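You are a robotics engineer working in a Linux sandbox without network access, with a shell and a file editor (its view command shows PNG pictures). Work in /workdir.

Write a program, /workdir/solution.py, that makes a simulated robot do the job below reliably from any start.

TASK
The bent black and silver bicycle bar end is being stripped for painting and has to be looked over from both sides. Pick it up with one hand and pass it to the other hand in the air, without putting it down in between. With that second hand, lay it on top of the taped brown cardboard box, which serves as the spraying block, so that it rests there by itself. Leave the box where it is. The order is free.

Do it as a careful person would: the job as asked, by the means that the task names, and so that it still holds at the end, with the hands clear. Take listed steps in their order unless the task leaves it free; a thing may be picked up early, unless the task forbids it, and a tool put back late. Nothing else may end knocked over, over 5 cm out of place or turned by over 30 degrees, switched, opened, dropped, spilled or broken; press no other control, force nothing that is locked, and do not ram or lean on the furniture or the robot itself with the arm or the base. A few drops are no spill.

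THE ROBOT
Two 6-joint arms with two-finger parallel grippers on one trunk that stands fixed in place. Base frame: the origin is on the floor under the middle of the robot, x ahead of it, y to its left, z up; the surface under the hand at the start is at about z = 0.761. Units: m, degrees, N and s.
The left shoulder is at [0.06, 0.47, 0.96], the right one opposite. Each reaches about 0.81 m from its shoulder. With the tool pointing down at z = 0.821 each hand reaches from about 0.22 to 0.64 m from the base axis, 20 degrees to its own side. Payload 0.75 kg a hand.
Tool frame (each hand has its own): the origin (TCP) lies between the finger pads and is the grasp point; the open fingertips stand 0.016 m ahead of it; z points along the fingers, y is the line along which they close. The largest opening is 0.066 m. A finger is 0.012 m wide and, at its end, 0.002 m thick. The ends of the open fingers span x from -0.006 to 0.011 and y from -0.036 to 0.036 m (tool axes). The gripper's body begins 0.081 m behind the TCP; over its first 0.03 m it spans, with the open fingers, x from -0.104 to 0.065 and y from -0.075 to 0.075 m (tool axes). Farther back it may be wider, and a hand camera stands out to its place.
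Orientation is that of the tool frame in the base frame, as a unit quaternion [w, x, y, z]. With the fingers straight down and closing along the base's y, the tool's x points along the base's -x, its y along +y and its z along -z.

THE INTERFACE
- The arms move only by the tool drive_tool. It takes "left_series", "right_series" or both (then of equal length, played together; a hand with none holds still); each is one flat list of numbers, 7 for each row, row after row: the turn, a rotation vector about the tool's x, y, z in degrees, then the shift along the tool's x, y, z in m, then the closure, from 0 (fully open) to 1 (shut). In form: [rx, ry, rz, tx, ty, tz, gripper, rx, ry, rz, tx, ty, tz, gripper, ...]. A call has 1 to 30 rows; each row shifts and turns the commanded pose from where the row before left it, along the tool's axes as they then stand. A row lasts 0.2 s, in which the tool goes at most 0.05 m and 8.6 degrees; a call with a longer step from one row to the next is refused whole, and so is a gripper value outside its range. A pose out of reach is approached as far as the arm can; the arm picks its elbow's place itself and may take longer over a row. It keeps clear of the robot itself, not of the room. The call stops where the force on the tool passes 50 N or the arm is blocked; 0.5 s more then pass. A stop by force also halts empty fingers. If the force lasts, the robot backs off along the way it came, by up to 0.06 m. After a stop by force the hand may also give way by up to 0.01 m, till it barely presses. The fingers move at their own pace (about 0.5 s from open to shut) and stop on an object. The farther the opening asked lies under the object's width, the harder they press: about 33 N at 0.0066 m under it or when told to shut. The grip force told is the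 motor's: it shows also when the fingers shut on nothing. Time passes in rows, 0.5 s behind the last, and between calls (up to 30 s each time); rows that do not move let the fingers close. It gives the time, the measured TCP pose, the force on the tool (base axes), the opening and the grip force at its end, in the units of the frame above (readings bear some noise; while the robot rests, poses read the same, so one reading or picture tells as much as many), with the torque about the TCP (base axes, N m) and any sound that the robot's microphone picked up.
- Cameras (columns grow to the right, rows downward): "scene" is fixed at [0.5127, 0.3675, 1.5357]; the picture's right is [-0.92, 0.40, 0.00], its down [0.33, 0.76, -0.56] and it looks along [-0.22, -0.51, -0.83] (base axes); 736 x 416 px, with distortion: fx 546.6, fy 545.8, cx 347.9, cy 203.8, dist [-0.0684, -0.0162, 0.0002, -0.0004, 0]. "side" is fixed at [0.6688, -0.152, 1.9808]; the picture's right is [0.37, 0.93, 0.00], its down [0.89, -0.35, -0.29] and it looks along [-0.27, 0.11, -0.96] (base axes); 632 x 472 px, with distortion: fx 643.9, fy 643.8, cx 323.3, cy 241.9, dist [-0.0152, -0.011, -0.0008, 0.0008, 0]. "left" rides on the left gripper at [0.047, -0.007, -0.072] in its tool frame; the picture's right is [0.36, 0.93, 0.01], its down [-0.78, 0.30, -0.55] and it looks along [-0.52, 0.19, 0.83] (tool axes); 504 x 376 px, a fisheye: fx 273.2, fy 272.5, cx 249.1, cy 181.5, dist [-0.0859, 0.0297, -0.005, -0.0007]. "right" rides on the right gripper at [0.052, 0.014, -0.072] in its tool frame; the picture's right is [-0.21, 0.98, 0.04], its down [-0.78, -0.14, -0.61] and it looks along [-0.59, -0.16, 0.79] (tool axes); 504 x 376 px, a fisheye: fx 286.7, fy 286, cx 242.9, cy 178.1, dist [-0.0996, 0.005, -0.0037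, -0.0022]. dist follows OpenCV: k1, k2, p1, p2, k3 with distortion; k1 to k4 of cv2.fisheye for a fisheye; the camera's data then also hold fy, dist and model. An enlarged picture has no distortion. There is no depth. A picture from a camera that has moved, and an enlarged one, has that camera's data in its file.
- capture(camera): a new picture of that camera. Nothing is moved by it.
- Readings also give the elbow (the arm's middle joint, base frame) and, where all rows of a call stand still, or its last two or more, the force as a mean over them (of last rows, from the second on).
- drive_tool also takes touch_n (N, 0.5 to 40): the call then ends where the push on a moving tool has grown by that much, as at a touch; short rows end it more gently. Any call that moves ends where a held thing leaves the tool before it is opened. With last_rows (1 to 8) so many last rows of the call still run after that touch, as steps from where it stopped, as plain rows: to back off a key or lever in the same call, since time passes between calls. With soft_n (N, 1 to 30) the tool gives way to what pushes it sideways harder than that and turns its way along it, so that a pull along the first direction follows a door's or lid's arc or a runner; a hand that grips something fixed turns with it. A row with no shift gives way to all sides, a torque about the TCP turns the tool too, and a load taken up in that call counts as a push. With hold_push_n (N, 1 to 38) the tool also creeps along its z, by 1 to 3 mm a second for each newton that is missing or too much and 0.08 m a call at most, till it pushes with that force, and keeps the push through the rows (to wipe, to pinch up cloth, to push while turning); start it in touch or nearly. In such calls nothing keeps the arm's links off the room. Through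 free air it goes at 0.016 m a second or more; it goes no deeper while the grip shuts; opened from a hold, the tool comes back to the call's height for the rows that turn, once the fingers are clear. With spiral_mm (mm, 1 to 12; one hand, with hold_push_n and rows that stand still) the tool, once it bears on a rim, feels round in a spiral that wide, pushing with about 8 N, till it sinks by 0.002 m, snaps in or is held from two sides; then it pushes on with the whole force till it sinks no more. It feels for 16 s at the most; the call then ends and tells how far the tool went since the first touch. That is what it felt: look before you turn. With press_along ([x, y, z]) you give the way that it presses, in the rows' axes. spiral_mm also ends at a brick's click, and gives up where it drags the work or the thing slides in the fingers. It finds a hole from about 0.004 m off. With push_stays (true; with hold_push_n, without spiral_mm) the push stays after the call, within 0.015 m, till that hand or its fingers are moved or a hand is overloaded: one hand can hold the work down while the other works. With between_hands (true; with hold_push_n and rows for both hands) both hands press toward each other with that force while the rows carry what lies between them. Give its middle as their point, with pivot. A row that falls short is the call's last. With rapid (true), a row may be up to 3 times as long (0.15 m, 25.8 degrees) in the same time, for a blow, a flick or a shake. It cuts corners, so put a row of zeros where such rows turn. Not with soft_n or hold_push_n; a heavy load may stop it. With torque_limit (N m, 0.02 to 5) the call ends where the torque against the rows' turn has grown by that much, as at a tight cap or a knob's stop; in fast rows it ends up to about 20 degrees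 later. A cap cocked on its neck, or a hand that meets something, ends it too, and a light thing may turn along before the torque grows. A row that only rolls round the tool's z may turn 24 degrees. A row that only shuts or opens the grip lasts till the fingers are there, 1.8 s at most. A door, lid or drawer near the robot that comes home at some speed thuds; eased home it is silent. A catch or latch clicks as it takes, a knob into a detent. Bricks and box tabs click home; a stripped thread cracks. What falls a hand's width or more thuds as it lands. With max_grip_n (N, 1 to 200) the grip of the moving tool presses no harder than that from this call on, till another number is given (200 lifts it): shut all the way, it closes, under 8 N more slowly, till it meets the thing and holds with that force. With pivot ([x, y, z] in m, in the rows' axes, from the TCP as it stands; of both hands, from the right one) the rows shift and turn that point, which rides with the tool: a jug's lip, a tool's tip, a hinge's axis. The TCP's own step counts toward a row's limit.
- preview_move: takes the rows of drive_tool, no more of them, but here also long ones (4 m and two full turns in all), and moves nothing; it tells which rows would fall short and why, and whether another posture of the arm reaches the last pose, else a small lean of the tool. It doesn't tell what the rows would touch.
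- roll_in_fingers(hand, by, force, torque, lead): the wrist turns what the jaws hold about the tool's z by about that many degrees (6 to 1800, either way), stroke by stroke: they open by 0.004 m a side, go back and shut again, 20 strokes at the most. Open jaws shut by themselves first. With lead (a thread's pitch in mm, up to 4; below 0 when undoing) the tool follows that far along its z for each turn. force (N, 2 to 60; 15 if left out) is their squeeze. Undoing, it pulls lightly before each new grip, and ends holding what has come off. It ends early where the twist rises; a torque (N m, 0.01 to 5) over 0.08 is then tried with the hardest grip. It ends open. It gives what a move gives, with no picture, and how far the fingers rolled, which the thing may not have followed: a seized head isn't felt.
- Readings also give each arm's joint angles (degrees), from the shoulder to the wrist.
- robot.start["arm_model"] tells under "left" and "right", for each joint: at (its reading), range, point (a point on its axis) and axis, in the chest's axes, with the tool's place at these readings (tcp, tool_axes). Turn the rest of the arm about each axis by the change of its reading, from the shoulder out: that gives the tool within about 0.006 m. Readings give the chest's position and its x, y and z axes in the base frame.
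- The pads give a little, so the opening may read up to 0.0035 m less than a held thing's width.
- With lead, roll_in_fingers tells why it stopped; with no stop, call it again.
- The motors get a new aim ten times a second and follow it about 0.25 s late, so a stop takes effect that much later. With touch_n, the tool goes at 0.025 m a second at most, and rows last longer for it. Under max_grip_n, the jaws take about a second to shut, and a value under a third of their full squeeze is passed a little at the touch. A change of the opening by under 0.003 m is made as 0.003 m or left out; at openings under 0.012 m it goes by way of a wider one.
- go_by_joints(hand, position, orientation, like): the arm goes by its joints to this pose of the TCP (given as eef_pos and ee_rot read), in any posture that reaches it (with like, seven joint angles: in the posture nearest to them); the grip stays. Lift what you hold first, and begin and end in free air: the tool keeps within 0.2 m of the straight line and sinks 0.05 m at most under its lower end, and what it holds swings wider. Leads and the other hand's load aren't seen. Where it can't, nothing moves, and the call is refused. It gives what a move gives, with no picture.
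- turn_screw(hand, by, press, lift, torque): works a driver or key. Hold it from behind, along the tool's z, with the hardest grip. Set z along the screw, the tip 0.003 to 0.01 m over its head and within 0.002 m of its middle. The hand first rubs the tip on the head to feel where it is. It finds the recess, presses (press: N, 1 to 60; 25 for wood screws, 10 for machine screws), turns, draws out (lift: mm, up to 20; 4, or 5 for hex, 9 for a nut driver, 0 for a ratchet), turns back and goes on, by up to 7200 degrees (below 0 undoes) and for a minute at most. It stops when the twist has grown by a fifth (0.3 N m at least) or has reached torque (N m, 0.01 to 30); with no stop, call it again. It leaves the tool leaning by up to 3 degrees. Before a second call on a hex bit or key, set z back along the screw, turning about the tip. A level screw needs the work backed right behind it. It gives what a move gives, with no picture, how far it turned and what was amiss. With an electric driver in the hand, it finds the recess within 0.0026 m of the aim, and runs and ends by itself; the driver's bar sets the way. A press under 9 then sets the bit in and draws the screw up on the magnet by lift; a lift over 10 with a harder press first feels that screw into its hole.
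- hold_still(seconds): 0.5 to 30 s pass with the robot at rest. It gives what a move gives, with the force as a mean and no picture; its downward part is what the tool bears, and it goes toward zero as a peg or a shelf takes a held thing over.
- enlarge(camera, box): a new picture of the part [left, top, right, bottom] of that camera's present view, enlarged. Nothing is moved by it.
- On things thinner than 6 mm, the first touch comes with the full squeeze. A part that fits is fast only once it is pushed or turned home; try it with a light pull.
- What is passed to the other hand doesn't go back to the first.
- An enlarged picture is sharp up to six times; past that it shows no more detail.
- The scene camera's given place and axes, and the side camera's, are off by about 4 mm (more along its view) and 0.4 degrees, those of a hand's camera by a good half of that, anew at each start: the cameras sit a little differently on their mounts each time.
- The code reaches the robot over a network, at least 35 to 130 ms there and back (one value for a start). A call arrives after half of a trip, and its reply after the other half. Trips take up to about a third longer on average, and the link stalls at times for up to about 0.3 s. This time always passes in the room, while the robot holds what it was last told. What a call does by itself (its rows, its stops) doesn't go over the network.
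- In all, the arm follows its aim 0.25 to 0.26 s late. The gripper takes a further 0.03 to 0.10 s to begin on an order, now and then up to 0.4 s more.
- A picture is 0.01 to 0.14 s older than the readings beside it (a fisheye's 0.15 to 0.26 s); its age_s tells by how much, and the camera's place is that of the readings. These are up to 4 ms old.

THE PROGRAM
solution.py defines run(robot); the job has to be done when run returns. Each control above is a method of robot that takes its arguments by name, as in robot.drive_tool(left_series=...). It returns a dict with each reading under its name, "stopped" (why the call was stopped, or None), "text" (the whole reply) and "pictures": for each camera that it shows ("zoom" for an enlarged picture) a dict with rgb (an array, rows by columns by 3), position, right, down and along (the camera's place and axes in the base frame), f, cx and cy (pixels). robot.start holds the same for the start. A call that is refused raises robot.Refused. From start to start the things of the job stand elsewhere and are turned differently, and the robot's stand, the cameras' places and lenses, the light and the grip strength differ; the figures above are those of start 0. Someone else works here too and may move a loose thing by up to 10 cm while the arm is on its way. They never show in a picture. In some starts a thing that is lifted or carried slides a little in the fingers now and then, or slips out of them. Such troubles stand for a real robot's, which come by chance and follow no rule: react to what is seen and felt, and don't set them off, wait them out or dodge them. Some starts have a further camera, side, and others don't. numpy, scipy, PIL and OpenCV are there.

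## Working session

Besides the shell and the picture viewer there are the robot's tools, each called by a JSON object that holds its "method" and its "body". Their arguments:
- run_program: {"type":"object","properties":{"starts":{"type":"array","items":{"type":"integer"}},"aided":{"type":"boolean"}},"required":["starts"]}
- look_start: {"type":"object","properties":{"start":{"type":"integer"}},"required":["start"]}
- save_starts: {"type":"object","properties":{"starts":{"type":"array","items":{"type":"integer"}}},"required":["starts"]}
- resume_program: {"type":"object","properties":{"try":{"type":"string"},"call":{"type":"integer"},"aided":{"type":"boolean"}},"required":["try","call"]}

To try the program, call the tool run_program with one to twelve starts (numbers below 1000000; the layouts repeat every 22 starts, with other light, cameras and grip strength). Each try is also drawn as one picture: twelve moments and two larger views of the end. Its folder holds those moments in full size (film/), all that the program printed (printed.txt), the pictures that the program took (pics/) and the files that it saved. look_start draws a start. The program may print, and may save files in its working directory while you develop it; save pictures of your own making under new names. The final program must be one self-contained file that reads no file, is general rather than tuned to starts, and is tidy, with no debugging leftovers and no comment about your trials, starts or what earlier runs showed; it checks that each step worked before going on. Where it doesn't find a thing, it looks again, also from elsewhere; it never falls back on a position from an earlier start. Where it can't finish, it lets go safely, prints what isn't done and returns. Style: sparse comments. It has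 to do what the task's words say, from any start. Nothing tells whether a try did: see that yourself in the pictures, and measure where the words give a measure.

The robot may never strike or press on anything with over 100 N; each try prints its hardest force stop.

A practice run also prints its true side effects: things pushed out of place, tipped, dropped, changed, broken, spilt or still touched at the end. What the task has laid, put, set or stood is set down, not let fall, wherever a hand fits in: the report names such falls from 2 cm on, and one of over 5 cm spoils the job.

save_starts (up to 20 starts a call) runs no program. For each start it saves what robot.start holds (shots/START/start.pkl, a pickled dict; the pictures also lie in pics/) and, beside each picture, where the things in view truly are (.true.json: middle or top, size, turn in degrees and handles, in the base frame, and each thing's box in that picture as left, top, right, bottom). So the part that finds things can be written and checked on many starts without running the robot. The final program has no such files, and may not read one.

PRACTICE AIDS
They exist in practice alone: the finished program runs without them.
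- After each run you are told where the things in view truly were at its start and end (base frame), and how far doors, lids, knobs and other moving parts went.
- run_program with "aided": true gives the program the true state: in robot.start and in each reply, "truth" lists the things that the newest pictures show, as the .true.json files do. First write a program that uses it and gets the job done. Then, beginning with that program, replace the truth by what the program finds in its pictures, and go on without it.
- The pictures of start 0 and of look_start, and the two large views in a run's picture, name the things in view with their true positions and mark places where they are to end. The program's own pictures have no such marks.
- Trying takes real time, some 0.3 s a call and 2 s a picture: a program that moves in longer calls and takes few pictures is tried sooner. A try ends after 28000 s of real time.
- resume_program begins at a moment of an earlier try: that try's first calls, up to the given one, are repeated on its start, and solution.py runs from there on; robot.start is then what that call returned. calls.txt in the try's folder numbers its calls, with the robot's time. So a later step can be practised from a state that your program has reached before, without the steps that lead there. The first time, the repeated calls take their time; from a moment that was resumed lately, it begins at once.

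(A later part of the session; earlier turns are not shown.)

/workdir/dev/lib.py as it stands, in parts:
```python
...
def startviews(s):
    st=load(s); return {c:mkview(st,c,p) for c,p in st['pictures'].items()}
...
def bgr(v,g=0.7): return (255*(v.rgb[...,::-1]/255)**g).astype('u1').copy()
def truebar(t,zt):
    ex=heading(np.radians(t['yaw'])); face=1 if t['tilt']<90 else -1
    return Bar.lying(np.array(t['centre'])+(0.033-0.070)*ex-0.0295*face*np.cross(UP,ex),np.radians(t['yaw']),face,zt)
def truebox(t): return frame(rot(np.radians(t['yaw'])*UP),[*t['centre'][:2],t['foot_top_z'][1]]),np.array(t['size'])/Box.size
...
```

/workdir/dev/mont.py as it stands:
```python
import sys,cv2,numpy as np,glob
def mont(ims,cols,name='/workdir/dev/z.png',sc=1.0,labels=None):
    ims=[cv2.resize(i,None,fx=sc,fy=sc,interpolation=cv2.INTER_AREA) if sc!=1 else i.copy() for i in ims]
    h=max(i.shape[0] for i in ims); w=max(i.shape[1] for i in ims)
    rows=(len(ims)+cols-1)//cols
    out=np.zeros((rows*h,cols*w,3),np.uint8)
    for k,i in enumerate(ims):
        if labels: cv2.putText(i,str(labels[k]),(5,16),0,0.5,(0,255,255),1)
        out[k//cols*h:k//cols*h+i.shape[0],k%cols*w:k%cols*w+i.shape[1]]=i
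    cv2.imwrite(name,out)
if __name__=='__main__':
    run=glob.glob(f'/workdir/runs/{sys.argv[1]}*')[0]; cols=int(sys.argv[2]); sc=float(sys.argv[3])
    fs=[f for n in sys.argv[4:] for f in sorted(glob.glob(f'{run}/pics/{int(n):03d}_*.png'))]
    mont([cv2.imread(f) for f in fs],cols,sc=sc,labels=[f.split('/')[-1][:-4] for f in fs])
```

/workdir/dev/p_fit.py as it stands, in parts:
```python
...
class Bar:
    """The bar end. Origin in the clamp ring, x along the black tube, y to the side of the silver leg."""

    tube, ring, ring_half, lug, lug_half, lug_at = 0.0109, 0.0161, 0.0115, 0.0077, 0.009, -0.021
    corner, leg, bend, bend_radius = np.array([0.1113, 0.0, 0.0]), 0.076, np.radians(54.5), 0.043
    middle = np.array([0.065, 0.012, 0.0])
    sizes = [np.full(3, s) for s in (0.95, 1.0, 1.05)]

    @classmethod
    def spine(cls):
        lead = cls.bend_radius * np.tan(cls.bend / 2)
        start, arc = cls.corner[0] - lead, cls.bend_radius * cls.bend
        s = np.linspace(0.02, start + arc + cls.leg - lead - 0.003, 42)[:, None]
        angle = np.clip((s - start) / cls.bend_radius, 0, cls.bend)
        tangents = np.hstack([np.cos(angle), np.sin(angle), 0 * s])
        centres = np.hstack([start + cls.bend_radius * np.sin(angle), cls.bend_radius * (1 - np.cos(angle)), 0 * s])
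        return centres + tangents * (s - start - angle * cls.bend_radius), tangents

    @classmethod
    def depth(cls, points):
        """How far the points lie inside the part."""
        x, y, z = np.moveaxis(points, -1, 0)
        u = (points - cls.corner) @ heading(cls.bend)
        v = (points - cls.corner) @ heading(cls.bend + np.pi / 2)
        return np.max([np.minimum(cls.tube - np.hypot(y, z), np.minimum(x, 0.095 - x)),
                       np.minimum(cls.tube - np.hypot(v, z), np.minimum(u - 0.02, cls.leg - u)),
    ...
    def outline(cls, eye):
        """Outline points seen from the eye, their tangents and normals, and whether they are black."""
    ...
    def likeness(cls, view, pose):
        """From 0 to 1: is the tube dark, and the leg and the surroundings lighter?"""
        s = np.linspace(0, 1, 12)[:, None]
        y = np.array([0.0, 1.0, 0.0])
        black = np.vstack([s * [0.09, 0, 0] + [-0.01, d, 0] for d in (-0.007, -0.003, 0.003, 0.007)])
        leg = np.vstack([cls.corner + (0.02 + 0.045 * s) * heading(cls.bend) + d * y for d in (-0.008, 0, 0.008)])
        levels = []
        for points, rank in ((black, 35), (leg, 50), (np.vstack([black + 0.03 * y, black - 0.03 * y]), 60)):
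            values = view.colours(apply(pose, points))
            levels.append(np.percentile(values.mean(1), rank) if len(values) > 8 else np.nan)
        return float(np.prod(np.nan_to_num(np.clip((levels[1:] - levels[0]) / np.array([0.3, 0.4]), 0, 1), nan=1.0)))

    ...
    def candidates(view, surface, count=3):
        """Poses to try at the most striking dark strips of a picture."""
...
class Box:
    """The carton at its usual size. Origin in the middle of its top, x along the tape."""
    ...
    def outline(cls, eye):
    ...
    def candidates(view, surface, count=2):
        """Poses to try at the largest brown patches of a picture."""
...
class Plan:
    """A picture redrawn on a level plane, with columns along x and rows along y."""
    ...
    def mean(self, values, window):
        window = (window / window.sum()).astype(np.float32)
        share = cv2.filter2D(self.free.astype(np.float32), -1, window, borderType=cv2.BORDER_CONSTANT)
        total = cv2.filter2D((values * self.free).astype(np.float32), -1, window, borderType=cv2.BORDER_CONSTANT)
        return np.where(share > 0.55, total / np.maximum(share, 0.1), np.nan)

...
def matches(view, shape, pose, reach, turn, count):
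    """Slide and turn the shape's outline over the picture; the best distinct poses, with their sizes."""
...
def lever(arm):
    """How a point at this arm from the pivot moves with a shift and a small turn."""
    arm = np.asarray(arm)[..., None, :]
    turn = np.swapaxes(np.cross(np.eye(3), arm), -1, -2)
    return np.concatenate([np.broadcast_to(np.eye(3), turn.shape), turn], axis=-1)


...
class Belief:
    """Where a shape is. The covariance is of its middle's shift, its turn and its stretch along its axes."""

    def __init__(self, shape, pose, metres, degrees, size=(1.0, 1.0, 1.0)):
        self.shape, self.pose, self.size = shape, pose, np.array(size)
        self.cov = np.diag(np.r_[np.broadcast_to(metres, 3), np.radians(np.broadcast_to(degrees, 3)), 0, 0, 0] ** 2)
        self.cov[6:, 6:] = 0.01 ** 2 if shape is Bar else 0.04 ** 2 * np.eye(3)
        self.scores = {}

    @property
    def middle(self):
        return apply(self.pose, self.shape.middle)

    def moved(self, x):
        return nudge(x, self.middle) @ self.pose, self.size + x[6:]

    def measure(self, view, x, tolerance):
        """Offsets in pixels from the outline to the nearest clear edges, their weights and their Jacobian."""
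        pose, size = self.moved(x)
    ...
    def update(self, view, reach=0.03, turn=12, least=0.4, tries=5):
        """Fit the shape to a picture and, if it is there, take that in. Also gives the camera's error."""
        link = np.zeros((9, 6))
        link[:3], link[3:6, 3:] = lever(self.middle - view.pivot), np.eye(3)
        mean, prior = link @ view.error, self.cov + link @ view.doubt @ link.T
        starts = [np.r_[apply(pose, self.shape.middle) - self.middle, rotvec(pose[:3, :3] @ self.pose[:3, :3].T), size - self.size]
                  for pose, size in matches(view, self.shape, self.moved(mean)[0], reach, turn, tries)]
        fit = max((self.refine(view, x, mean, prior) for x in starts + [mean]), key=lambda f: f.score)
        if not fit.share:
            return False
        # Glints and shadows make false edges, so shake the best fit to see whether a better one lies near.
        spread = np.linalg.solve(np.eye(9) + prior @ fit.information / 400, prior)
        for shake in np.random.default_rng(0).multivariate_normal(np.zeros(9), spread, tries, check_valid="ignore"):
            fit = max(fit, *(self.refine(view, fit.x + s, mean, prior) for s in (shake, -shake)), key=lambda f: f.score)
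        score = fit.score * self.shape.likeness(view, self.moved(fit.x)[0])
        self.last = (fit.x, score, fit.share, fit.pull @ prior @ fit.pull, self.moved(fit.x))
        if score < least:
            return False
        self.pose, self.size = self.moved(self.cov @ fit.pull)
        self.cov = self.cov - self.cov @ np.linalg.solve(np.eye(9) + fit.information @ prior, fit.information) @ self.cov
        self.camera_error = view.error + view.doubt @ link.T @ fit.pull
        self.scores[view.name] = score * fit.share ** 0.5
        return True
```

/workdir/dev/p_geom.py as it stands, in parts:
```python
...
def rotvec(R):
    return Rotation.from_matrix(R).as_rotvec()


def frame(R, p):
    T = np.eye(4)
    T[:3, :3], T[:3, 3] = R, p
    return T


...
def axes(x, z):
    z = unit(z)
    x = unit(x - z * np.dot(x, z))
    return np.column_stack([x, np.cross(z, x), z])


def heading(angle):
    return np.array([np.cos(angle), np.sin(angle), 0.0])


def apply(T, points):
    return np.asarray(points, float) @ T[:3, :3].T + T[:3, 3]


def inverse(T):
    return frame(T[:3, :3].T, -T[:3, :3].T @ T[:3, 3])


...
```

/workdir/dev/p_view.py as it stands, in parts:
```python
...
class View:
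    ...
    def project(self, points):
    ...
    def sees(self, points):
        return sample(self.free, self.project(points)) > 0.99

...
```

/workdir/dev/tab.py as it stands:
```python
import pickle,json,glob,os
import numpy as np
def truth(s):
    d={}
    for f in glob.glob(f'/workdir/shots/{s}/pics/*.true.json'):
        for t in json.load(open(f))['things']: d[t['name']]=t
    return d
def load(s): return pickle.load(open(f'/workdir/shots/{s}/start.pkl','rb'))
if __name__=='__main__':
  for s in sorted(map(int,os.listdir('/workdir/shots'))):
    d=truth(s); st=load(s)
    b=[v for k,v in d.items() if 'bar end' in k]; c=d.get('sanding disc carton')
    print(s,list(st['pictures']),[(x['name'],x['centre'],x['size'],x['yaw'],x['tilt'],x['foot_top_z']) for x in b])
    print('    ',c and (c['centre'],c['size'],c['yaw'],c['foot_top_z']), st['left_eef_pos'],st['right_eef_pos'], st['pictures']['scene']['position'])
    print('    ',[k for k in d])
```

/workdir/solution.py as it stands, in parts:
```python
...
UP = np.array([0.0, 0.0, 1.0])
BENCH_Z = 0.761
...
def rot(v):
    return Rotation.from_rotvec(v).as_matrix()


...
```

```bash
cd /workdir; python3 - <<'E'
s=open('dev/p_fit.py').read()
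s=s.replace("(levels[1:] - levels[0]) / np.array([0.3, 0.4])","(np.array(levels[1:]) - levels[0]) / [0.3, 0.4]")
s=s.replace('''    @property
    def middle(self):''','''    @classmethod
    def resting(cls, shape, pose, size=(1.0, 1.0, 1.0), height=0.008):
        return cls(shape, pose, (0.03, 0.03, height), (0.7, 0.7, 20), size)

    @property
    def score(self):
        return sum(self.scores.values())

    @property
    def middle(self):''')
s+='''

def search(shape, views, surface):
    """The likeliest place of a shape that rests on a level surface, or None."""
    best = None
    for view in views:
        found = []
        for guess, turn in shape.candidates(view, surface):
            for pose, _ in matches(view, shape, guess, 0.04, turn, 1 + turn // 90):
                belief = Belief.resting(shape, pose)
                if belief.update(view, 0.008, 3, least=0.35, tries=1):
                    found.append(belief)
        for belief in sorted(found, key=lambda b: -b.score)[:3]:
            for other in views:
                if other is not view:
                    belief.update(other, 0.04, tries=2)
            if best is None or belief.score > best.score:
                best = belief
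        if best and best.score > 0.45 * len(views) + 0.1:
            break
    return best if best and best.score > 0.5 else None
'''
s=s.replace('''        link = np.zeros((9, 6))
        link[:3], link[3:6, 3:] = lever(self.middle - view.pivot), np.eye(3)
        mean, prior''','''        if view.sees(apply(self.pose, self.shape.outline(UP)[0])).mean() < 0.3:
            return False
        link = np.zeros((9, 6))
        link[:3], link[3:6, 3:] = lever(self.middle - view.pivot), np.eye(3)
        mean, prior''')
open('dev/p_fit.py','w').write(s)
E
cat > dev/t_glob.py <<'E'
from lib import *
from multiprocessing import Pool
cv2.setNumThreads(1)
def one(s):
    T=truth(s); zt=T['sanding disc carton']['foot_top_z'][0]; out=f'{s:2d}'
    V=startviews(s); V=[V[c] for c in sys.argv[1].split(',')]
    for shape in (Bar,Box):
        G,S=(truebar(T['left bar end'],zt),np.ones(3)) if shape is Bar else truebox(T['sanding disc carton'])
        t=time.time(); b=search(shape,V,BENCH_Z)
        if b is None: out+=' NONE'; continue
        d=1000*(b.middle-apply(G,shape.middle)); a=np.degrees(np.linalg.norm(rotvec(b.pose[:3,:3]@G[:3,:3].T)))
        if shape is Box: a=min(a,180-a)
        out+=' | %3.0f %3.0f %3.0f mm %3.0f° '%(*d,a)+('%2.0f %2.0f %2.0f '%tuple(1000*(b.size-S)*Box.size) if shape is Box else '')+' '.join('%2.0f'%(100*b.scores.get(v.name,0)) for v in V)+f' {time.time()-t:.0f}s'
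    return out
with Pool(2) as p:
    for o in p.imap(one,range(int(sys.argv[2]),int(sys.argv[3]))): print(o)
E
export OMP_NUM_THREADS=1; time python3 dev/t_glob.py scene,left,right 0 40
```

```text
 0 |  -1  -0  -7 mm   0° 70 66 46 5s |  -2   3   1 mm   0° -2 -1 -1 80  0 68 3s
 1 |  -6   4   1 mm   1° 69 63  0 13s |  -2   0   2 mm   1° -3 -1  0 75  0 77 3s
 2 |  -1  -2  -7 mm   0° 69 61 60 5s |  -9  -3   0 mm   1° -1 -2 -2 79 83 80 4s
 3 |   4  -2  -1 mm   1° 66 62 72 4s |  -2   6   1 mm   0° -2 -2  1 85 44 64 3s
 4 |   3  -5  -2 mm   1° 72 59 56 5s |  -2   2   5 mm   1° -2 -1  0 73  0 76 3s
 5 |   4  14 -15 mm   1° 54 55 52 10s | -13  -3  -4 mm   1°  0  0 -2 79  0 63 8s
 6 |   1   6  -6 mm   0° 76 57 36 6s |  -1   4   6 mm   0° -3 -4 -1 92 48 69 4s
 7 |   6   5  -7 mm   1° 70 72 51 6s |   3   1  -3 mm   0° -1 -1 -0 85  0 63 3s
 8 |   3   3   0 mm   2° 64 70  0 15s |  -1  -2  -3 mm   1° -1 -1 -0 88 61 79 4s
 9 |  -6  -6  -2 mm   1° 73 68  0 17s |  -1  -7  -0 mm   0° -3 -1 -0 84  0 61 9s
10 |   0  -8   3 mm   1° 71 66 45 5s |  -2  -6  -0 mm   1° -1 -1 -1 80 56 79 4s
11 |  -0  -1  -2 mm   0° 67 67 65 6s |  -3   3   1 mm   1° -2 -1 -1 88  0 70 3s
12 |  11  -7  -5 mm   1° 78 47 67 9s |   0   1  -2 mm   1° -2 -1 -2 88  0 65 3s
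13 |  -1  -1  -1 mm   0° 56 63 62 5s |   3   3   6 mm   0° -2 -3 -2 85 48 78 3s
14 |   4   5  -3 mm   0° 68 45 50 6s |  -5  -2  -2 mm   1° -2  1 -3 87  0 74 3s
15 |   1 -13  -4 mm   0° 75 51 50 6s |   1  -8   1 mm   0° -1 -0 -0 88  0 79 3s
16 |   7   4 -12 mm   2° 65 67  0 15s |  -3  -3  -3 mm   0° -0 -1 -2 84 59 72 4s
17 |  -4   3  -7 mm   0° 60 71 60 5s |  -3   4  -6 mm   0°  0  0 -1 91 70 80 4s
18 |   7  -2  -3 mm   0° 77 73  0 10s |  -4  -6  -9 mm   0° -0 -1 -0 82  0 74 3s
19 |  -7   5   4 mm   0° 71 72  0 14s |  -4  -3   2 mm   0° -1 -1  1 85  0 72 3s
20 |  -1  -6   3 mm   0° 77 58 49 5s |   1  -3  -3 mm   1° -1  0 -2 87 57 74 3s
21 |  -3   1  -0 mm   1° 75 66 67 11s |  -1  -3  -1 mm   0°  0 -0 -0 91 86 73 4s
22 |   9  -3  -6 mm   3° 39 61 50 5s |   0   1   1 mm   0° -1 -1 -3 87 56 69 4s
23 |   1  -9   3 mm   0° 82 70  0 5s |   1  -5   3 mm   1° -0 -1 -1 87  0 75 3s
24 |   3  -9  -5 mm   0° 68 61 68 6s |   2  -6   2 mm   0° -2 -2  0 89 65 84 3s
25 |  10   3  -3 mm   2° 70 64 32 5s |  -0  -1  -4 mm   1° -5 -1  1 62  0 67 6s
26 |   6  -2   2 mm   0° 75 67 69 5s |   2  -7  -2 mm   2°  2  0 -1 87 59 83 4s
27 |   1   4  -1 mm   1° 62 62 55 6s | -22  -7  -0 mm   0°  1  1 -1 80  0 58 7s
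28 |  -5  -8  -4 mm   1° 73 80 50 5s |  -0   0   1 mm   0° -3 -3 -2 78  0 65 7s
29 |  -2  -5  -7 mm   0° 71 64  0 13s |   5   1   1 mm   0° -3 -2 -1 82  0 83 3s
30 |   6  -3  -3 mm   1° 63 66 51 5s |   2  -3  -2 mm   1° -1 -1 -1 87 57 77 4s
31 |   1  -7  -2 mm   1° 71 51 66 5s |  -2  -4  -2 mm   0° -2 -1  0 84  0 74 3s
32 |   1 -14   2 mm   1° 70 61 50 4s |   1  -4  -1 mm   0° -1 -0 -1 81 80 78 4s
33 |   0  -7   4 mm   0° 65 45 45 5s |  -0  -2  -4 mm   1° -2 -1 -0 92  0 79 3s
34 |  17  -7 -11 mm   3° 60 45 56 9s |   4  -1  -7 mm   1°  1  0  0 74  0 61 6s
35 |   0   3   1 mm   0° 71 75 61 5s |   3   4   6 mm   1° -2 -2 -2 85 69 78 3s
36 |  -7   1   0 mm   1° 55 53  0 14s |   1   3  -3 mm   1° -1 -1 -1 88  0 79 2s
37 |  -6  -3   1 mm   1° 65 60 49 5s |   4   0  -7 mm   0°  0  1  1 63  0 79 10s
38 |   7  -1  -8 mm   0° 66 67  0 12s |   3  -1  -0 mm   1° -3 -2 -1 88 45 74 4s
39 |  -9  -4  -5 mm   0° 59 74 39 5s |  -3   3  -3 mm   0° -2 -2 -2 80  0 77 3s
real	3m53.100s
user	7m21.938s
sys	0m0.634s
```

```bash
cd /workdir; cat > dev/t_front.py <<'E'
from lib import *
ims=[]
for s in range(40):
    T=truth(s); V=startviews(s); out=''
    for c,v in V.items():
        plan=Plan(v,np.array([0.7,-0.25,BENCH_Z]),(0.3,0.4),0.005)
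        r,g,b=np.moveaxis(plan.log-v.bench_colour,-1,0)
        m=cv2.morphologyEx(((g-r>0.18)&(g-b>0.1)&plan.free).astype('u1'),cv2.MORPH_OPEN,np.ones((5,5),'u1'))>0
        out+=f' {c[:2]} '+('%.3f'%np.percentile(plan.points[m][:,0],1) if m.sum()>200 else '  -  ')
    d=T.get('filter door'); bx=T['sanding disc carton']; br=T['left bar end']; dr=T.get('dust drawer')
    print(s,out,'door',d and d['centre'][:2],'drawer h',dr and dr['handles'][0][:2],'box',bx['centre'][:2],bx['yaw'],'bar',br['centre'][0])
    if s in (1,15,18,19,11,9):
        v=V['side']; plan=Plan(v,np.array([0.47,-0.05,BENCH_Z+.04]),(0.3,0.45),0.0015); im=(255*(np.clip(np.exp(plan.log)-20,0,255)[...,::-1]/255)**.7).astype('u1').transpose(1,0,2)[::-1,::-1].copy(); ims.append(im)
mont(ims,3,labels=[1,9,11,15,18,19],sc=0.85)
E
python3 dev/t_front.py
```

```text
0  sc 0.700 ri 0.735 le 0.825 si 0.695 door [0.698, -0.275] drawer h [0.668, -0.286] box [0.45, -0.161] -146.0 bar 0.436
1  sc 0.654 ri 0.675 le   -   si 0.670 door [0.658, -0.318] drawer h None box [0.536, -0.153] -29.0 bar 0.448
2  sc 0.550 ri 0.560 le   -   si 0.575 door [0.559, -0.209] drawer h [0.528, -0.216] box [0.317, -0.055] 95.0 bar 0.464
3  sc 0.665 ri 0.685 le   -   si 0.635 door [0.647, -0.089] drawer h [0.617, -0.1] box [0.507, -0.07] -126.0 bar 0.373
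4  sc 0.580 ri 0.590 le   -   si   -   door [0.578, -0.348] drawer h [0.547, -0.354] box [0.413, -0.195] 59.0 bar 0.428
5  sc 0.625 ri 0.670 le   -   si 0.665 door [0.659, -0.428] drawer h None box [0.43, -0.343] 110.0 bar 0.473
6  sc 0.615 ri 0.615 le   -   si 0.622 door [0.612, -0.352] drawer h [0.581, -0.357] box [0.44, -0.114] 64.0 bar 0.403
7  sc 0.615 ri 0.700 le   -   si 0.695 door [0.668, -0.475] drawer h [0.637, -0.483] box [0.492, -0.382] -165.0 bar 0.499
8  sc 0.410 ri 0.615 le 0.620 si 0.570 door [0.6, -0.159] drawer h [0.568, -0.164] box [0.378, -0.116] -162.0 bar 0.495
9  sc 0.535 ri 0.675 le   -   si 0.680 door [0.641, -0.344] drawer h [0.61, -0.35] box [0.505, -0.171] -150.0 bar 0.382
10  sc 0.640 ri 0.625 le   -   si   -   door [0.633, -0.355] drawer h [0.602, -0.362] box [0.375, -0.12] 8.0 bar 0.349
11  sc 0.415 ri 0.615 le   -   si 0.655 door [0.646, -0.427] drawer h [0.614, -0.43] box [0.513, -0.284] -2.0 bar 0.413
12  sc 0.645 ri 0.690 le   -   si 0.642 door [0.642, -0.337] drawer h [0.611, -0.346] box [0.502, -0.209] 135.0 bar 0.493
13  sc 0.610 ri 0.620 le   -   si 0.660 door [0.643, -0.386] drawer h [0.612, -0.393] box [0.428, -0.22] 96.0 bar 0.499
14  sc 0.540 ri 0.605 le   -   si 0.615 door [0.612, -0.458] drawer h [0.58, -0.464] box [0.436, -0.39] 2.0 bar 0.369
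15  sc 0.435 ri 0.560 le   -   si 0.615 door [0.573, -0.33] drawer h [0.542, -0.337] box [0.463, -0.206] 172.0 bar 0.414
16  sc 0.685 ri 0.675 le   -   si 0.670 door [0.678, -0.126] drawer h None box [0.476, -0.079] -162.0 bar 0.535
17  sc 0.680 ri 0.695 le   -   si 0.690 door None drawer h None box [0.457, -0.23] -69.0 bar 0.449
18  sc 0.700 ri 0.695 le   -   si 0.745 door [0.704, -0.312] drawer h None box [0.581, -0.195] -44.0 bar 0.486
19  sc 0.620 ri 0.625 le   -   si 0.630 door [0.62, -0.522] drawer h [0.588, -0.528] box [0.54, -0.356] -130.0 bar 0.357
20  sc 0.675 ri 0.660 le   -   si 0.620 door [0.622, -0.408] drawer h None box [0.392, -0.158] 130.0 bar 0.387
21  sc 0.665 ri 0.670 le   -   si   -   door [0.663, -0.315] drawer h None box [0.417, -0.156] -129.0 bar 0.348
22  sc 0.681 ri 0.735 le   -   si 0.725 door [0.698, -0.275] drawer h None box [0.45, -0.161] -146.0 bar 0.436
23  sc 0.570 ri 0.685 le   -   si 0.670 door [0.658, -0.318] drawer h [0.628, -0.329] box [0.536, -0.153] -29.0 bar 0.449
24  sc 0.400 ri 0.565 le   -   si 0.575 door [0.559, -0.209] drawer h [0.528, -0.216] box [0.317, -0.055] 95.0 bar 0.464
25  sc 0.495 ri 0.685 le 0.760 si 0.645 door [0.647, -0.089] drawer h [0.617, -0.1] box [0.507, -0.07] -126.0 bar 0.373
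26  sc 0.405 ri 0.600 le   -   si 0.590 door [0.578, -0.348] drawer h [0.547, -0.354] box [0.413, -0.195] 59.0 bar 0.427
27  sc 0.640 ri 0.675 le   -   si 0.665 door [0.659, -0.428] drawer h None box [0.43, -0.343] 110.0 bar 0.472
28  sc 0.605 ri 0.610 le   -   si 0.660 door [0.612, -0.352] drawer h [0.581, -0.357] box [0.44, -0.114] 64.0 bar 0.403
29  sc 0.650 ri 0.700 le   -   si 0.680 door [0.668, -0.475] drawer h [0.637, -0.483] box [0.492, -0.382] -165.0 bar 0.498
30  sc 0.410 ri 0.605 le 0.625 si 0.600 door [0.6, -0.159] drawer h [0.568, -0.164] box [0.378, -0.116] -162.0 bar 0.495
31  sc 0.650 ri 0.685 le   -   si 0.655 door [0.641, -0.344] drawer h None box [0.505, -0.171] -150.0 bar 0.382
32  sc 0.630 ri 0.625 le   -   si 0.640 door [0.633, -0.355] drawer h [0.602, -0.362] box [0.375, -0.12] 8.0 bar 0.349
33  sc 0.680 ri 0.615 le   -   si   -   door [0.646, -0.427] drawer h None box [0.513, -0.284] -2.0 bar 0.413
34  sc 0.655 ri 0.695 le   -   si   -   door [0.641, -0.337] drawer h [0.611, -0.346] box [0.502, -0.21] 135.0 bar 0.493
35  sc 0.535 ri 0.625 le   -   si   -   door [0.643, -0.386] drawer h [0.612, -0.393] box [0.428, -0.22] 96.0 bar 0.498
36  sc 0.625 ri 0.595 le   -   si   -   door [0.612, -0.458] drawer h [0.58, -0.464] box [0.436, -0.39] 2.0 bar 0.369
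37  sc 0.540 ri 0.575 le   -   si 0.580 door [0.573, -0.33] drawer h [0.542, -0.337] box [0.463, -0.206] 172.0 bar 0.414
38  sc 0.670 ri 0.670 le   -   si 0.670 door [0.678, -0.126] drawer h None box [0.476, -0.079] -162.0 bar 0.536
39  sc 0.680 ri 0.700 le   -   si 0.725 door [0.7, -0.276] drawer h None box [0.457, -0.23] -69.0 bar 0.449
```

View /workdir/dev/z.png

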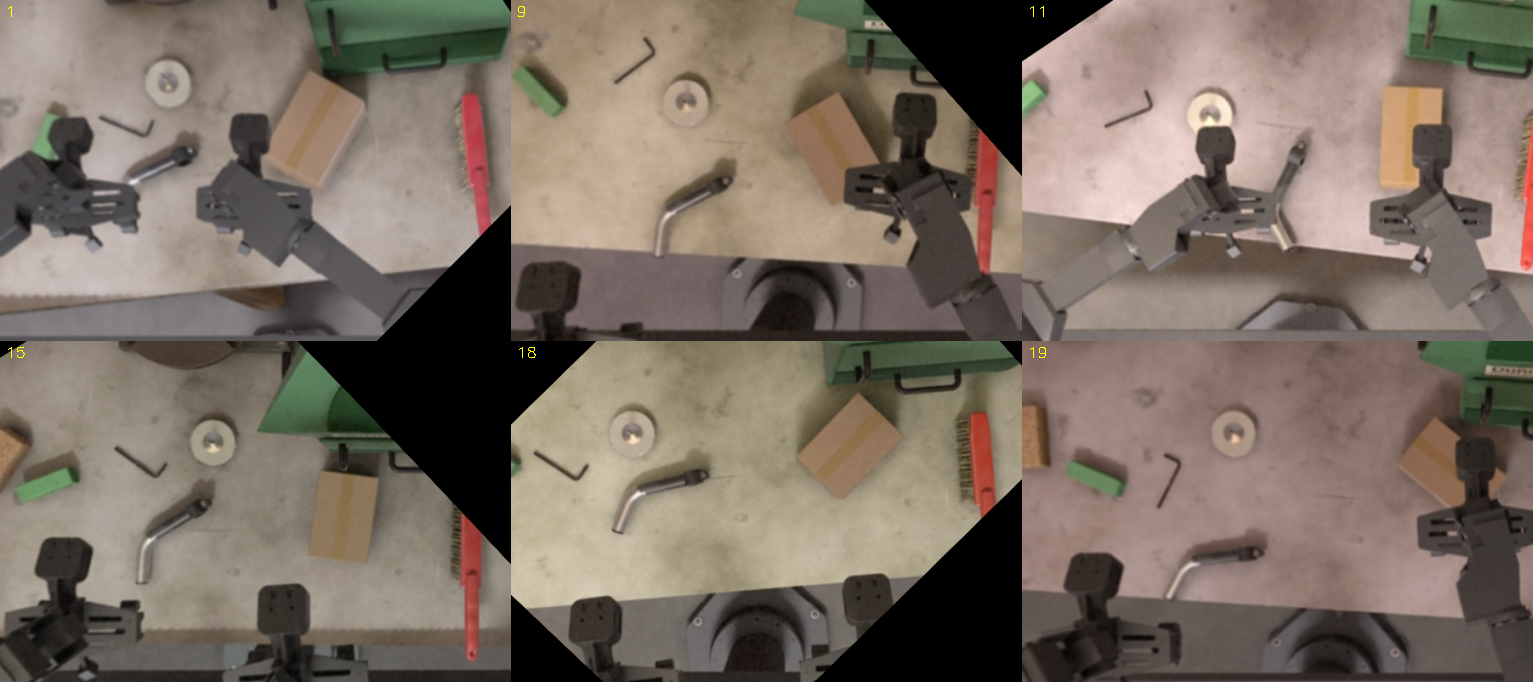

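```bash
cd /workdir; cat dev/t_v.py; python3 - <<'E'
import sys; sys.path.insert(0,'dev')
from lib import *
mont([bgr(startviews(s)[c]) for s,c in ((8,'scene'),(2,'scene'),(15,'scene'),(3,'scene'),(8,'side'),(2,'side'))],3,sc=0.7)
E
```

```text
from lib import *
from scipy.spatial import cKDTree
def hand(gap):
    g=gap/2
    B=[((-.03,-.075,-.11),(.03,.075,-.081)),((-.035,-.035,-.22),(.035,.035,-.11)),((-.108,-.025,-.14),(-.03,.025,-.081)),((.03,-.028,-.1),(.065,.028,-.066)),((-.025,-g-.025,-.081),(.03,g+.025,-.035)),((-.012,-g-.012,-.035),(.014,g+.012,0))]
    return np.vstack([np.stack(np.meshgrid(*[np.linspace(l,h,int((h-l)/0.006)+2) for l,h in zip(lo,hi)]),-1).reshape(-1,3) for lo,hi in B])
leg=heading(np.radians(55)); corner=np.array([0.114,0,0])
def G(p,x,pitch): return frame(axes(x,-UP)@rot([0,np.radians(pitch),0]),p)
print(G(np.zeros(3),np.array([1.,0,0]),30))
for s,u in ((0.036,0.042),(0.04,0.036),(0.04,0.028),(0.045,0.036)):
  print('s',s,'u',u,' rows ring pitch 0,10,20,30; cols leg pitch')
  for a in (0,10,20,30):
    print([round(1000*cKDTree(apply(G([s,0,0],np.array([1.,0,0]),a),hand(0.055))).query(apply(G(corner+u*leg,-leg,b),hand(0.055)))[0].min()) for b in (0,10,20,30)])
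for s in range(22):
    b=truth(s)['left bar end']; ex=heading(np.radians(b['yaw'])); B=frame(axes(ex,UP),b['centre'])@shift(-0.068,-0.0295)
    o=[]
    for p,x in (([0.038,0,0],np.array([1.,0,0])),(corner+0.038*leg,-leg)):
        P=apply(B,p); X=B[:3,:3]@x
        o.append([round(float(np.linalg.norm((P-X*0.2*np.sin(np.radians(a)))[:2]-[0.06,0.47])),3) for a in (0,18)]+[round(np.degrees(np.arctan2(X[1],X[0])))])
    print(s,o,end=' | ' if s%2==0 else '\n')
```

View /workdir/dev/z.png

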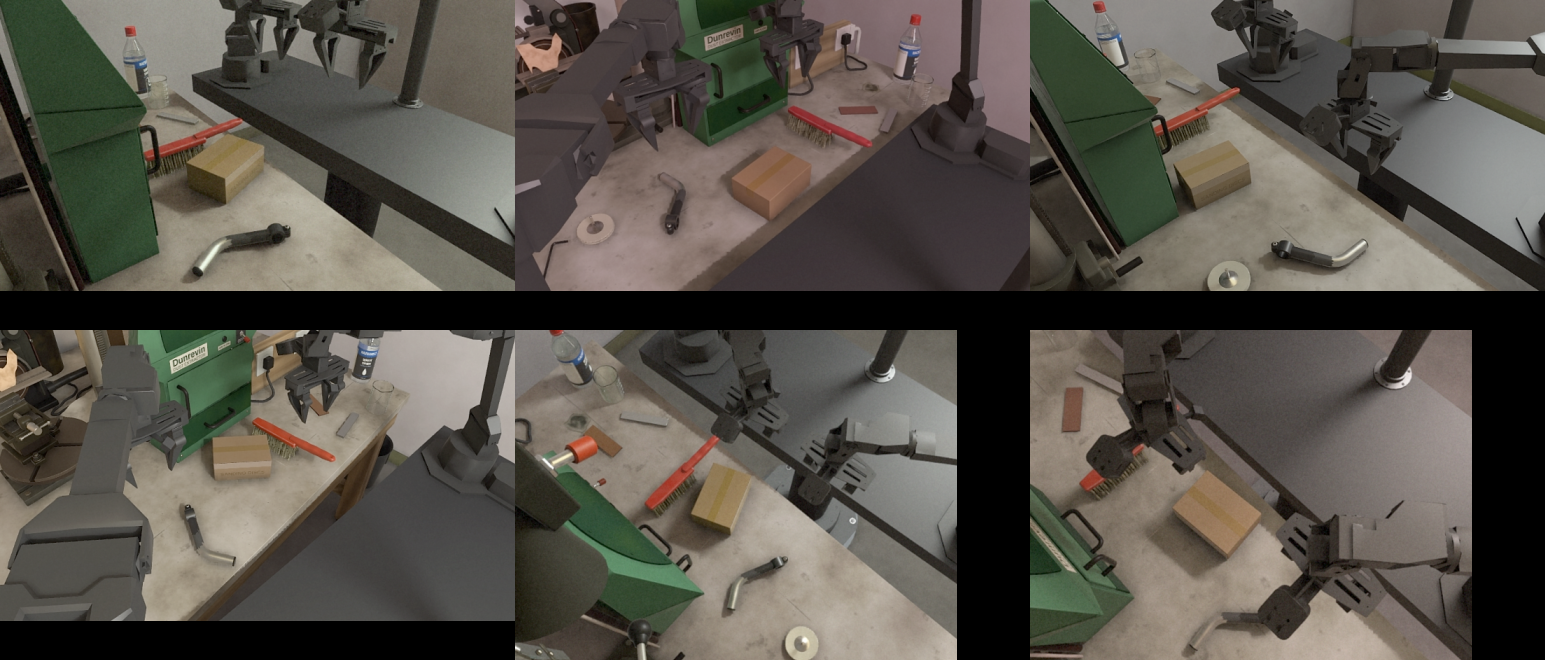

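```bash
cd /workdir; python3 - <<'E'
import sys; sys.path.insert(0,'dev')
from lib import *
ims=[]
for s,c in ((8,'scene'),(2,'scene'),(15,'scene'),(3,'scene'),(8,'side'),(2,'side')):
    v=startviews(s)[c]; im=bgr(v)
    for x,z,col in ((0.2,0.833,(0,255,0)),(0.18,0.833,(0,255,255)),(0.22,0.833,(255,255,0))):
        for p in v.project(np.array([[x,y,z] for y in np.arange(-0.6,0.6,0.02)])): cv2.circle(im,tuple(map(int,np.round(p))),1,col,-1)
    ims.append(im)
mont(ims,3,sc=0.7)
print(load(0)['arm_model']['left'])
E
```

```text
{'at': [60.31, 15.26, 0.0, 69.23, -0.07, 96.31, 60.23], 'range': [[-175.0, 175.0], [-104.0, 70.0], [0.0, 0.0], [2.0, 178.0], [-175.0, 175.0], [-105.0, 126.0], [-175.0, 175.0]], 'point': [[0.06, 0.47, -0.0481], [0.06, 0.47, 0.0], [0.06, 0.47, 0.0], [0.1276, 0.3515, 0.2738], [0.2262, 0.1786, 0.293], [0.2755, 0.0921, 0.3026], [0.2749, 0.0934, 0.1979]], 'axis': [[0.0, 0.0, -1.0], [0.8687, 0.4954, 0.0], [0.0, 0.0, 0.0], [0.8687, 0.4954, 0.0], [-0.4931, 0.8647, -0.0961], [0.8686, 0.4955, 0.0012], [0.0058, -0.0126, 0.9999]], 'slides': [False, False, False, False, False, False, False], 'tcp': [0.2744, 0.0946, 0.1029], 'tool_axes': [[-1.0, 0.0004, 0.005], [0.0005, 0.9999, 0.0126], [-0.005, 0.0126, -0.9999]]}
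```

View /workdir/dev/z.png

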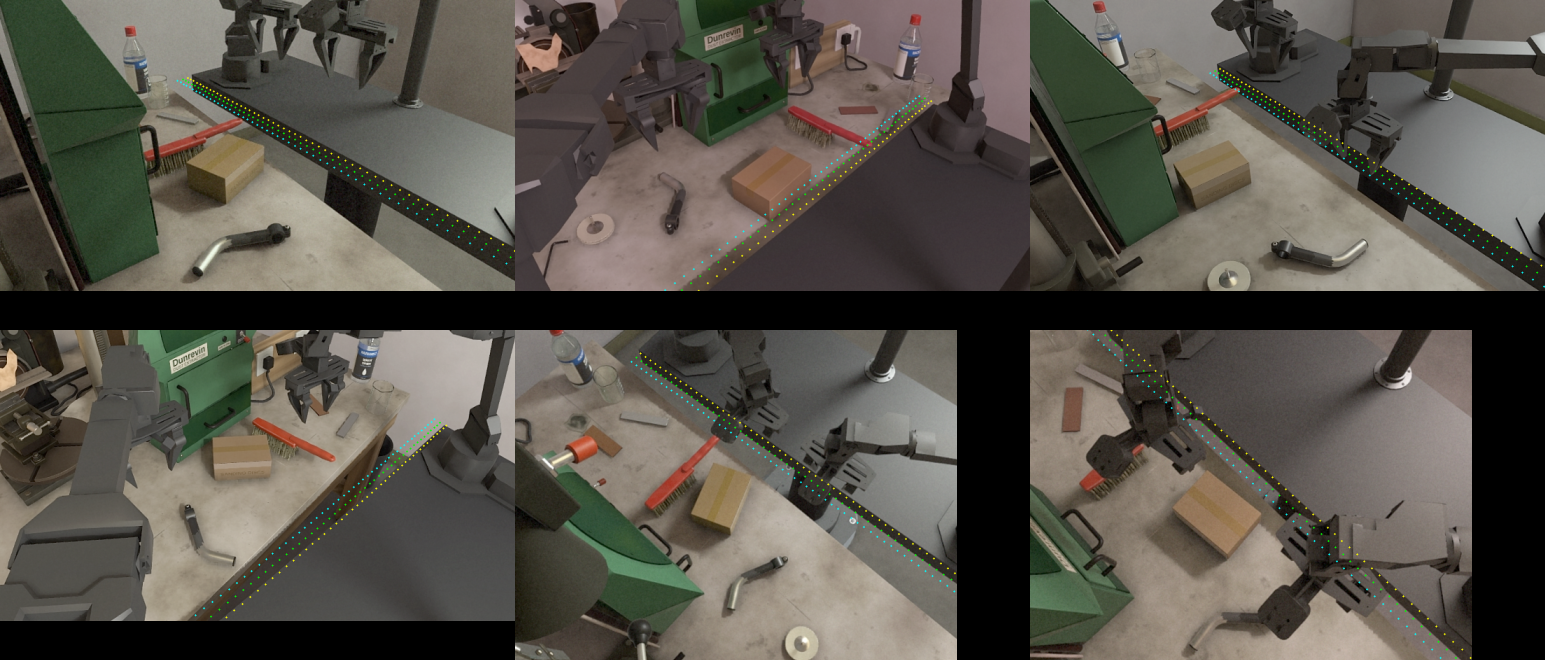

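```bash
cd /workdir; cat > dev/p_plan.py <<'E'


# ------------------------------------------------------------------- grasps

# Boxes round a hand, in its tool frame: plate, wrist, bracket, camera, finger roots.
HAND = np.array([[(-0.03, -0.075, -0.11), (0.03, 0.075, -0.081)], [(-0.035, -0.035, -0.23), (0.035, 0.035, -0.11)],
                 [(-0.108, -0.025, -0.14), (-0.03, 0.025, -0.081)], [(0.03, -0.028, -0.1), (0.065, 0.028, -0.066)],
                 [(-0.025, -0.053, -0.081), (0.03, 0.053, -0.035)]])
HAND_POINTS = np.vstack([low + (high - low) * np.array(list(np.ndindex(3, 4, 3))) / [2, 3, 2] for low, high in HAND])

Grasp = namedtuple("Grasp", "end pitch roll pose")


def outside(points, low, high):
    """Signed distances of points from a box."""
    d = np.maximum(low - points, points - high)
    return np.linalg.norm(np.maximum(d, 0), axis=-1) + np.minimum(d.max(-1), 0)


def hands_apart(a, b):
    return min(outside(apply(T, HAND_POINTS)[:, None], HAND[:, 0], HAND[:, 1]).min() for T in (inverse(a) @ b, inverse(b) @ a))


def shortfall(value, wanted, scale):
    return (max(wanted - value, 0) / scale) ** 2


def grasps(face, pitches, rolls):
    """Tool poses in the bar's frame, from above. Each hand leans out over its own end, so two fit side by side."""
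    leg = heading(Bar.bend)
    for end, place, inward in (("ring", 0.035 * heading(0), heading(0)), ("leg", Bar.corner + 0.046 * leg, -leg)):
        for pitch in pitches:
            for roll in rolls:
                R = axes(inward, -face * UP) @ rot(np.radians([roll, 0, 0])) @ rot(np.radians([0, pitch, 0]))
                yield Grasp(end, pitch, roll, frame(R, place))
E
sed -i "s/'find')/'arm','plan','job')/" dev/lib.py
python3 - <<'E'
import sys; sys.path.insert(0,'dev')
from lib import *
def G(e,p,r): return [g for g in grasps(1,[p],[r]) if g.end==e][0].pose
for le,re in (('leg','ring'),('ring','leg')):
  for lp,lr in ((0,0),(10,0),(15,0),(20,0),(10,10),(10,-10)):
    print(le,lp,lr,'| right pitch 20,25,30,35 x roll -20,-10,0,10,20:',[[round(1000*hands_apart(G(le,lp,lr),G(re,p,r))) for r in (-20,-10,0,10,20)] for p in (20,25,30,35)])
E
```

```text
leg 0 0 | right pitch 20,25,30,35 x roll -20,-10,0,10,20: [[-5, 4, 4, 5, 5], [-2, 8, 12, 13, 12], [4, 12, 20, 20, 20], [10, 16, 28, 28, 28]]
leg 10 0 | right pitch 20,25,30,35 x roll -20,-10,0,10,20: [[7, 13, 12, 12, 19], [11, 21, 20, 20, 26], [17, 26, 28, 28, 33], [22, 31, 36, 36, 40]]
leg 15 0 | right pitch 20,25,30,35 x roll -20,-10,0,10,20: [[14, 15, 16, 17, 26], [19, 23, 24, 25, 32], [24, 31, 32, 33, 39], [29, 38, 40, 41, 46]]
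leg 20 0 | right pitch 20,25,30,35 x roll -20,-10,0,10,20: [[18, 20, 19, 22, 32], [26, 27, 27, 29, 38], [31, 35, 35, 37, 45], [36, 43, 43, 45, 52]]
leg 10 10 | right pitch 20,25,30,35 x roll -20,-10,0,10,20: [[1, 2, 1, 8, 20], [8, 8, 8, 13, 26], [15, 15, 16, 19, 31], [20, 23, 23, 26, 37]]
leg 10 -10 | right pitch 20,25,30,35 x roll -20,-10,0,10,20: [[16, 20, 23, 23, 24], [24, 25, 31, 31, 32], [30, 31, 39, 39, 40], [36, 36, 44, 47, 48]]
ring 0 0 | right pitch 20,25,30,35 x roll -20,-10,0,10,20: [[16, 5, -6, -5, -5], [20, 10, 0, 0, 0], [23, 15, 7, 7, 7], [26, 20, 15, 14, 15]]
ring 10 0 | right pitch 20,25,30,35 x roll -20,-10,0,10,20: [[26, 19, 7, 2, 0], [29, 25, 11, 8, 7], [33, 30, 18, 16, 15], [36, 35, 25, 23, 22]]
ring 15 0 | right pitch 20,25,30,35 x roll -20,-10,0,10,20: [[32, 25, 13, 3, 4], [36, 31, 18, 10, 10], [39, 36, 24, 18, 18], [42, 41, 30, 26, 26]]
ring 20 0 | right pitch 20,25,30,35 x roll -20,-10,0,10,20: [[39, 32, 19, 9, 10], [43, 37, 24, 15, 16], [45, 42, 29, 22, 23], [48, 47, 36, 30, 30]]
ring 10 10 | right pitch 20,25,30,35 x roll -20,-10,0,10,20: [[31, 19, 10, 10, 10], [37, 25, 18, 18, 17], [42, 32, 26, 26, 25], [48, 39, 35, 34, 33]]
ring 10 -10 | right pitch 20,25,30,35 x roll -20,-10,0,10,20: [[17, 16, 7, -5, -7], [19, 20, 12, -1, 0], [22, 24, 17, 4, 6], [25, 27, 22, 11, 12]]
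```

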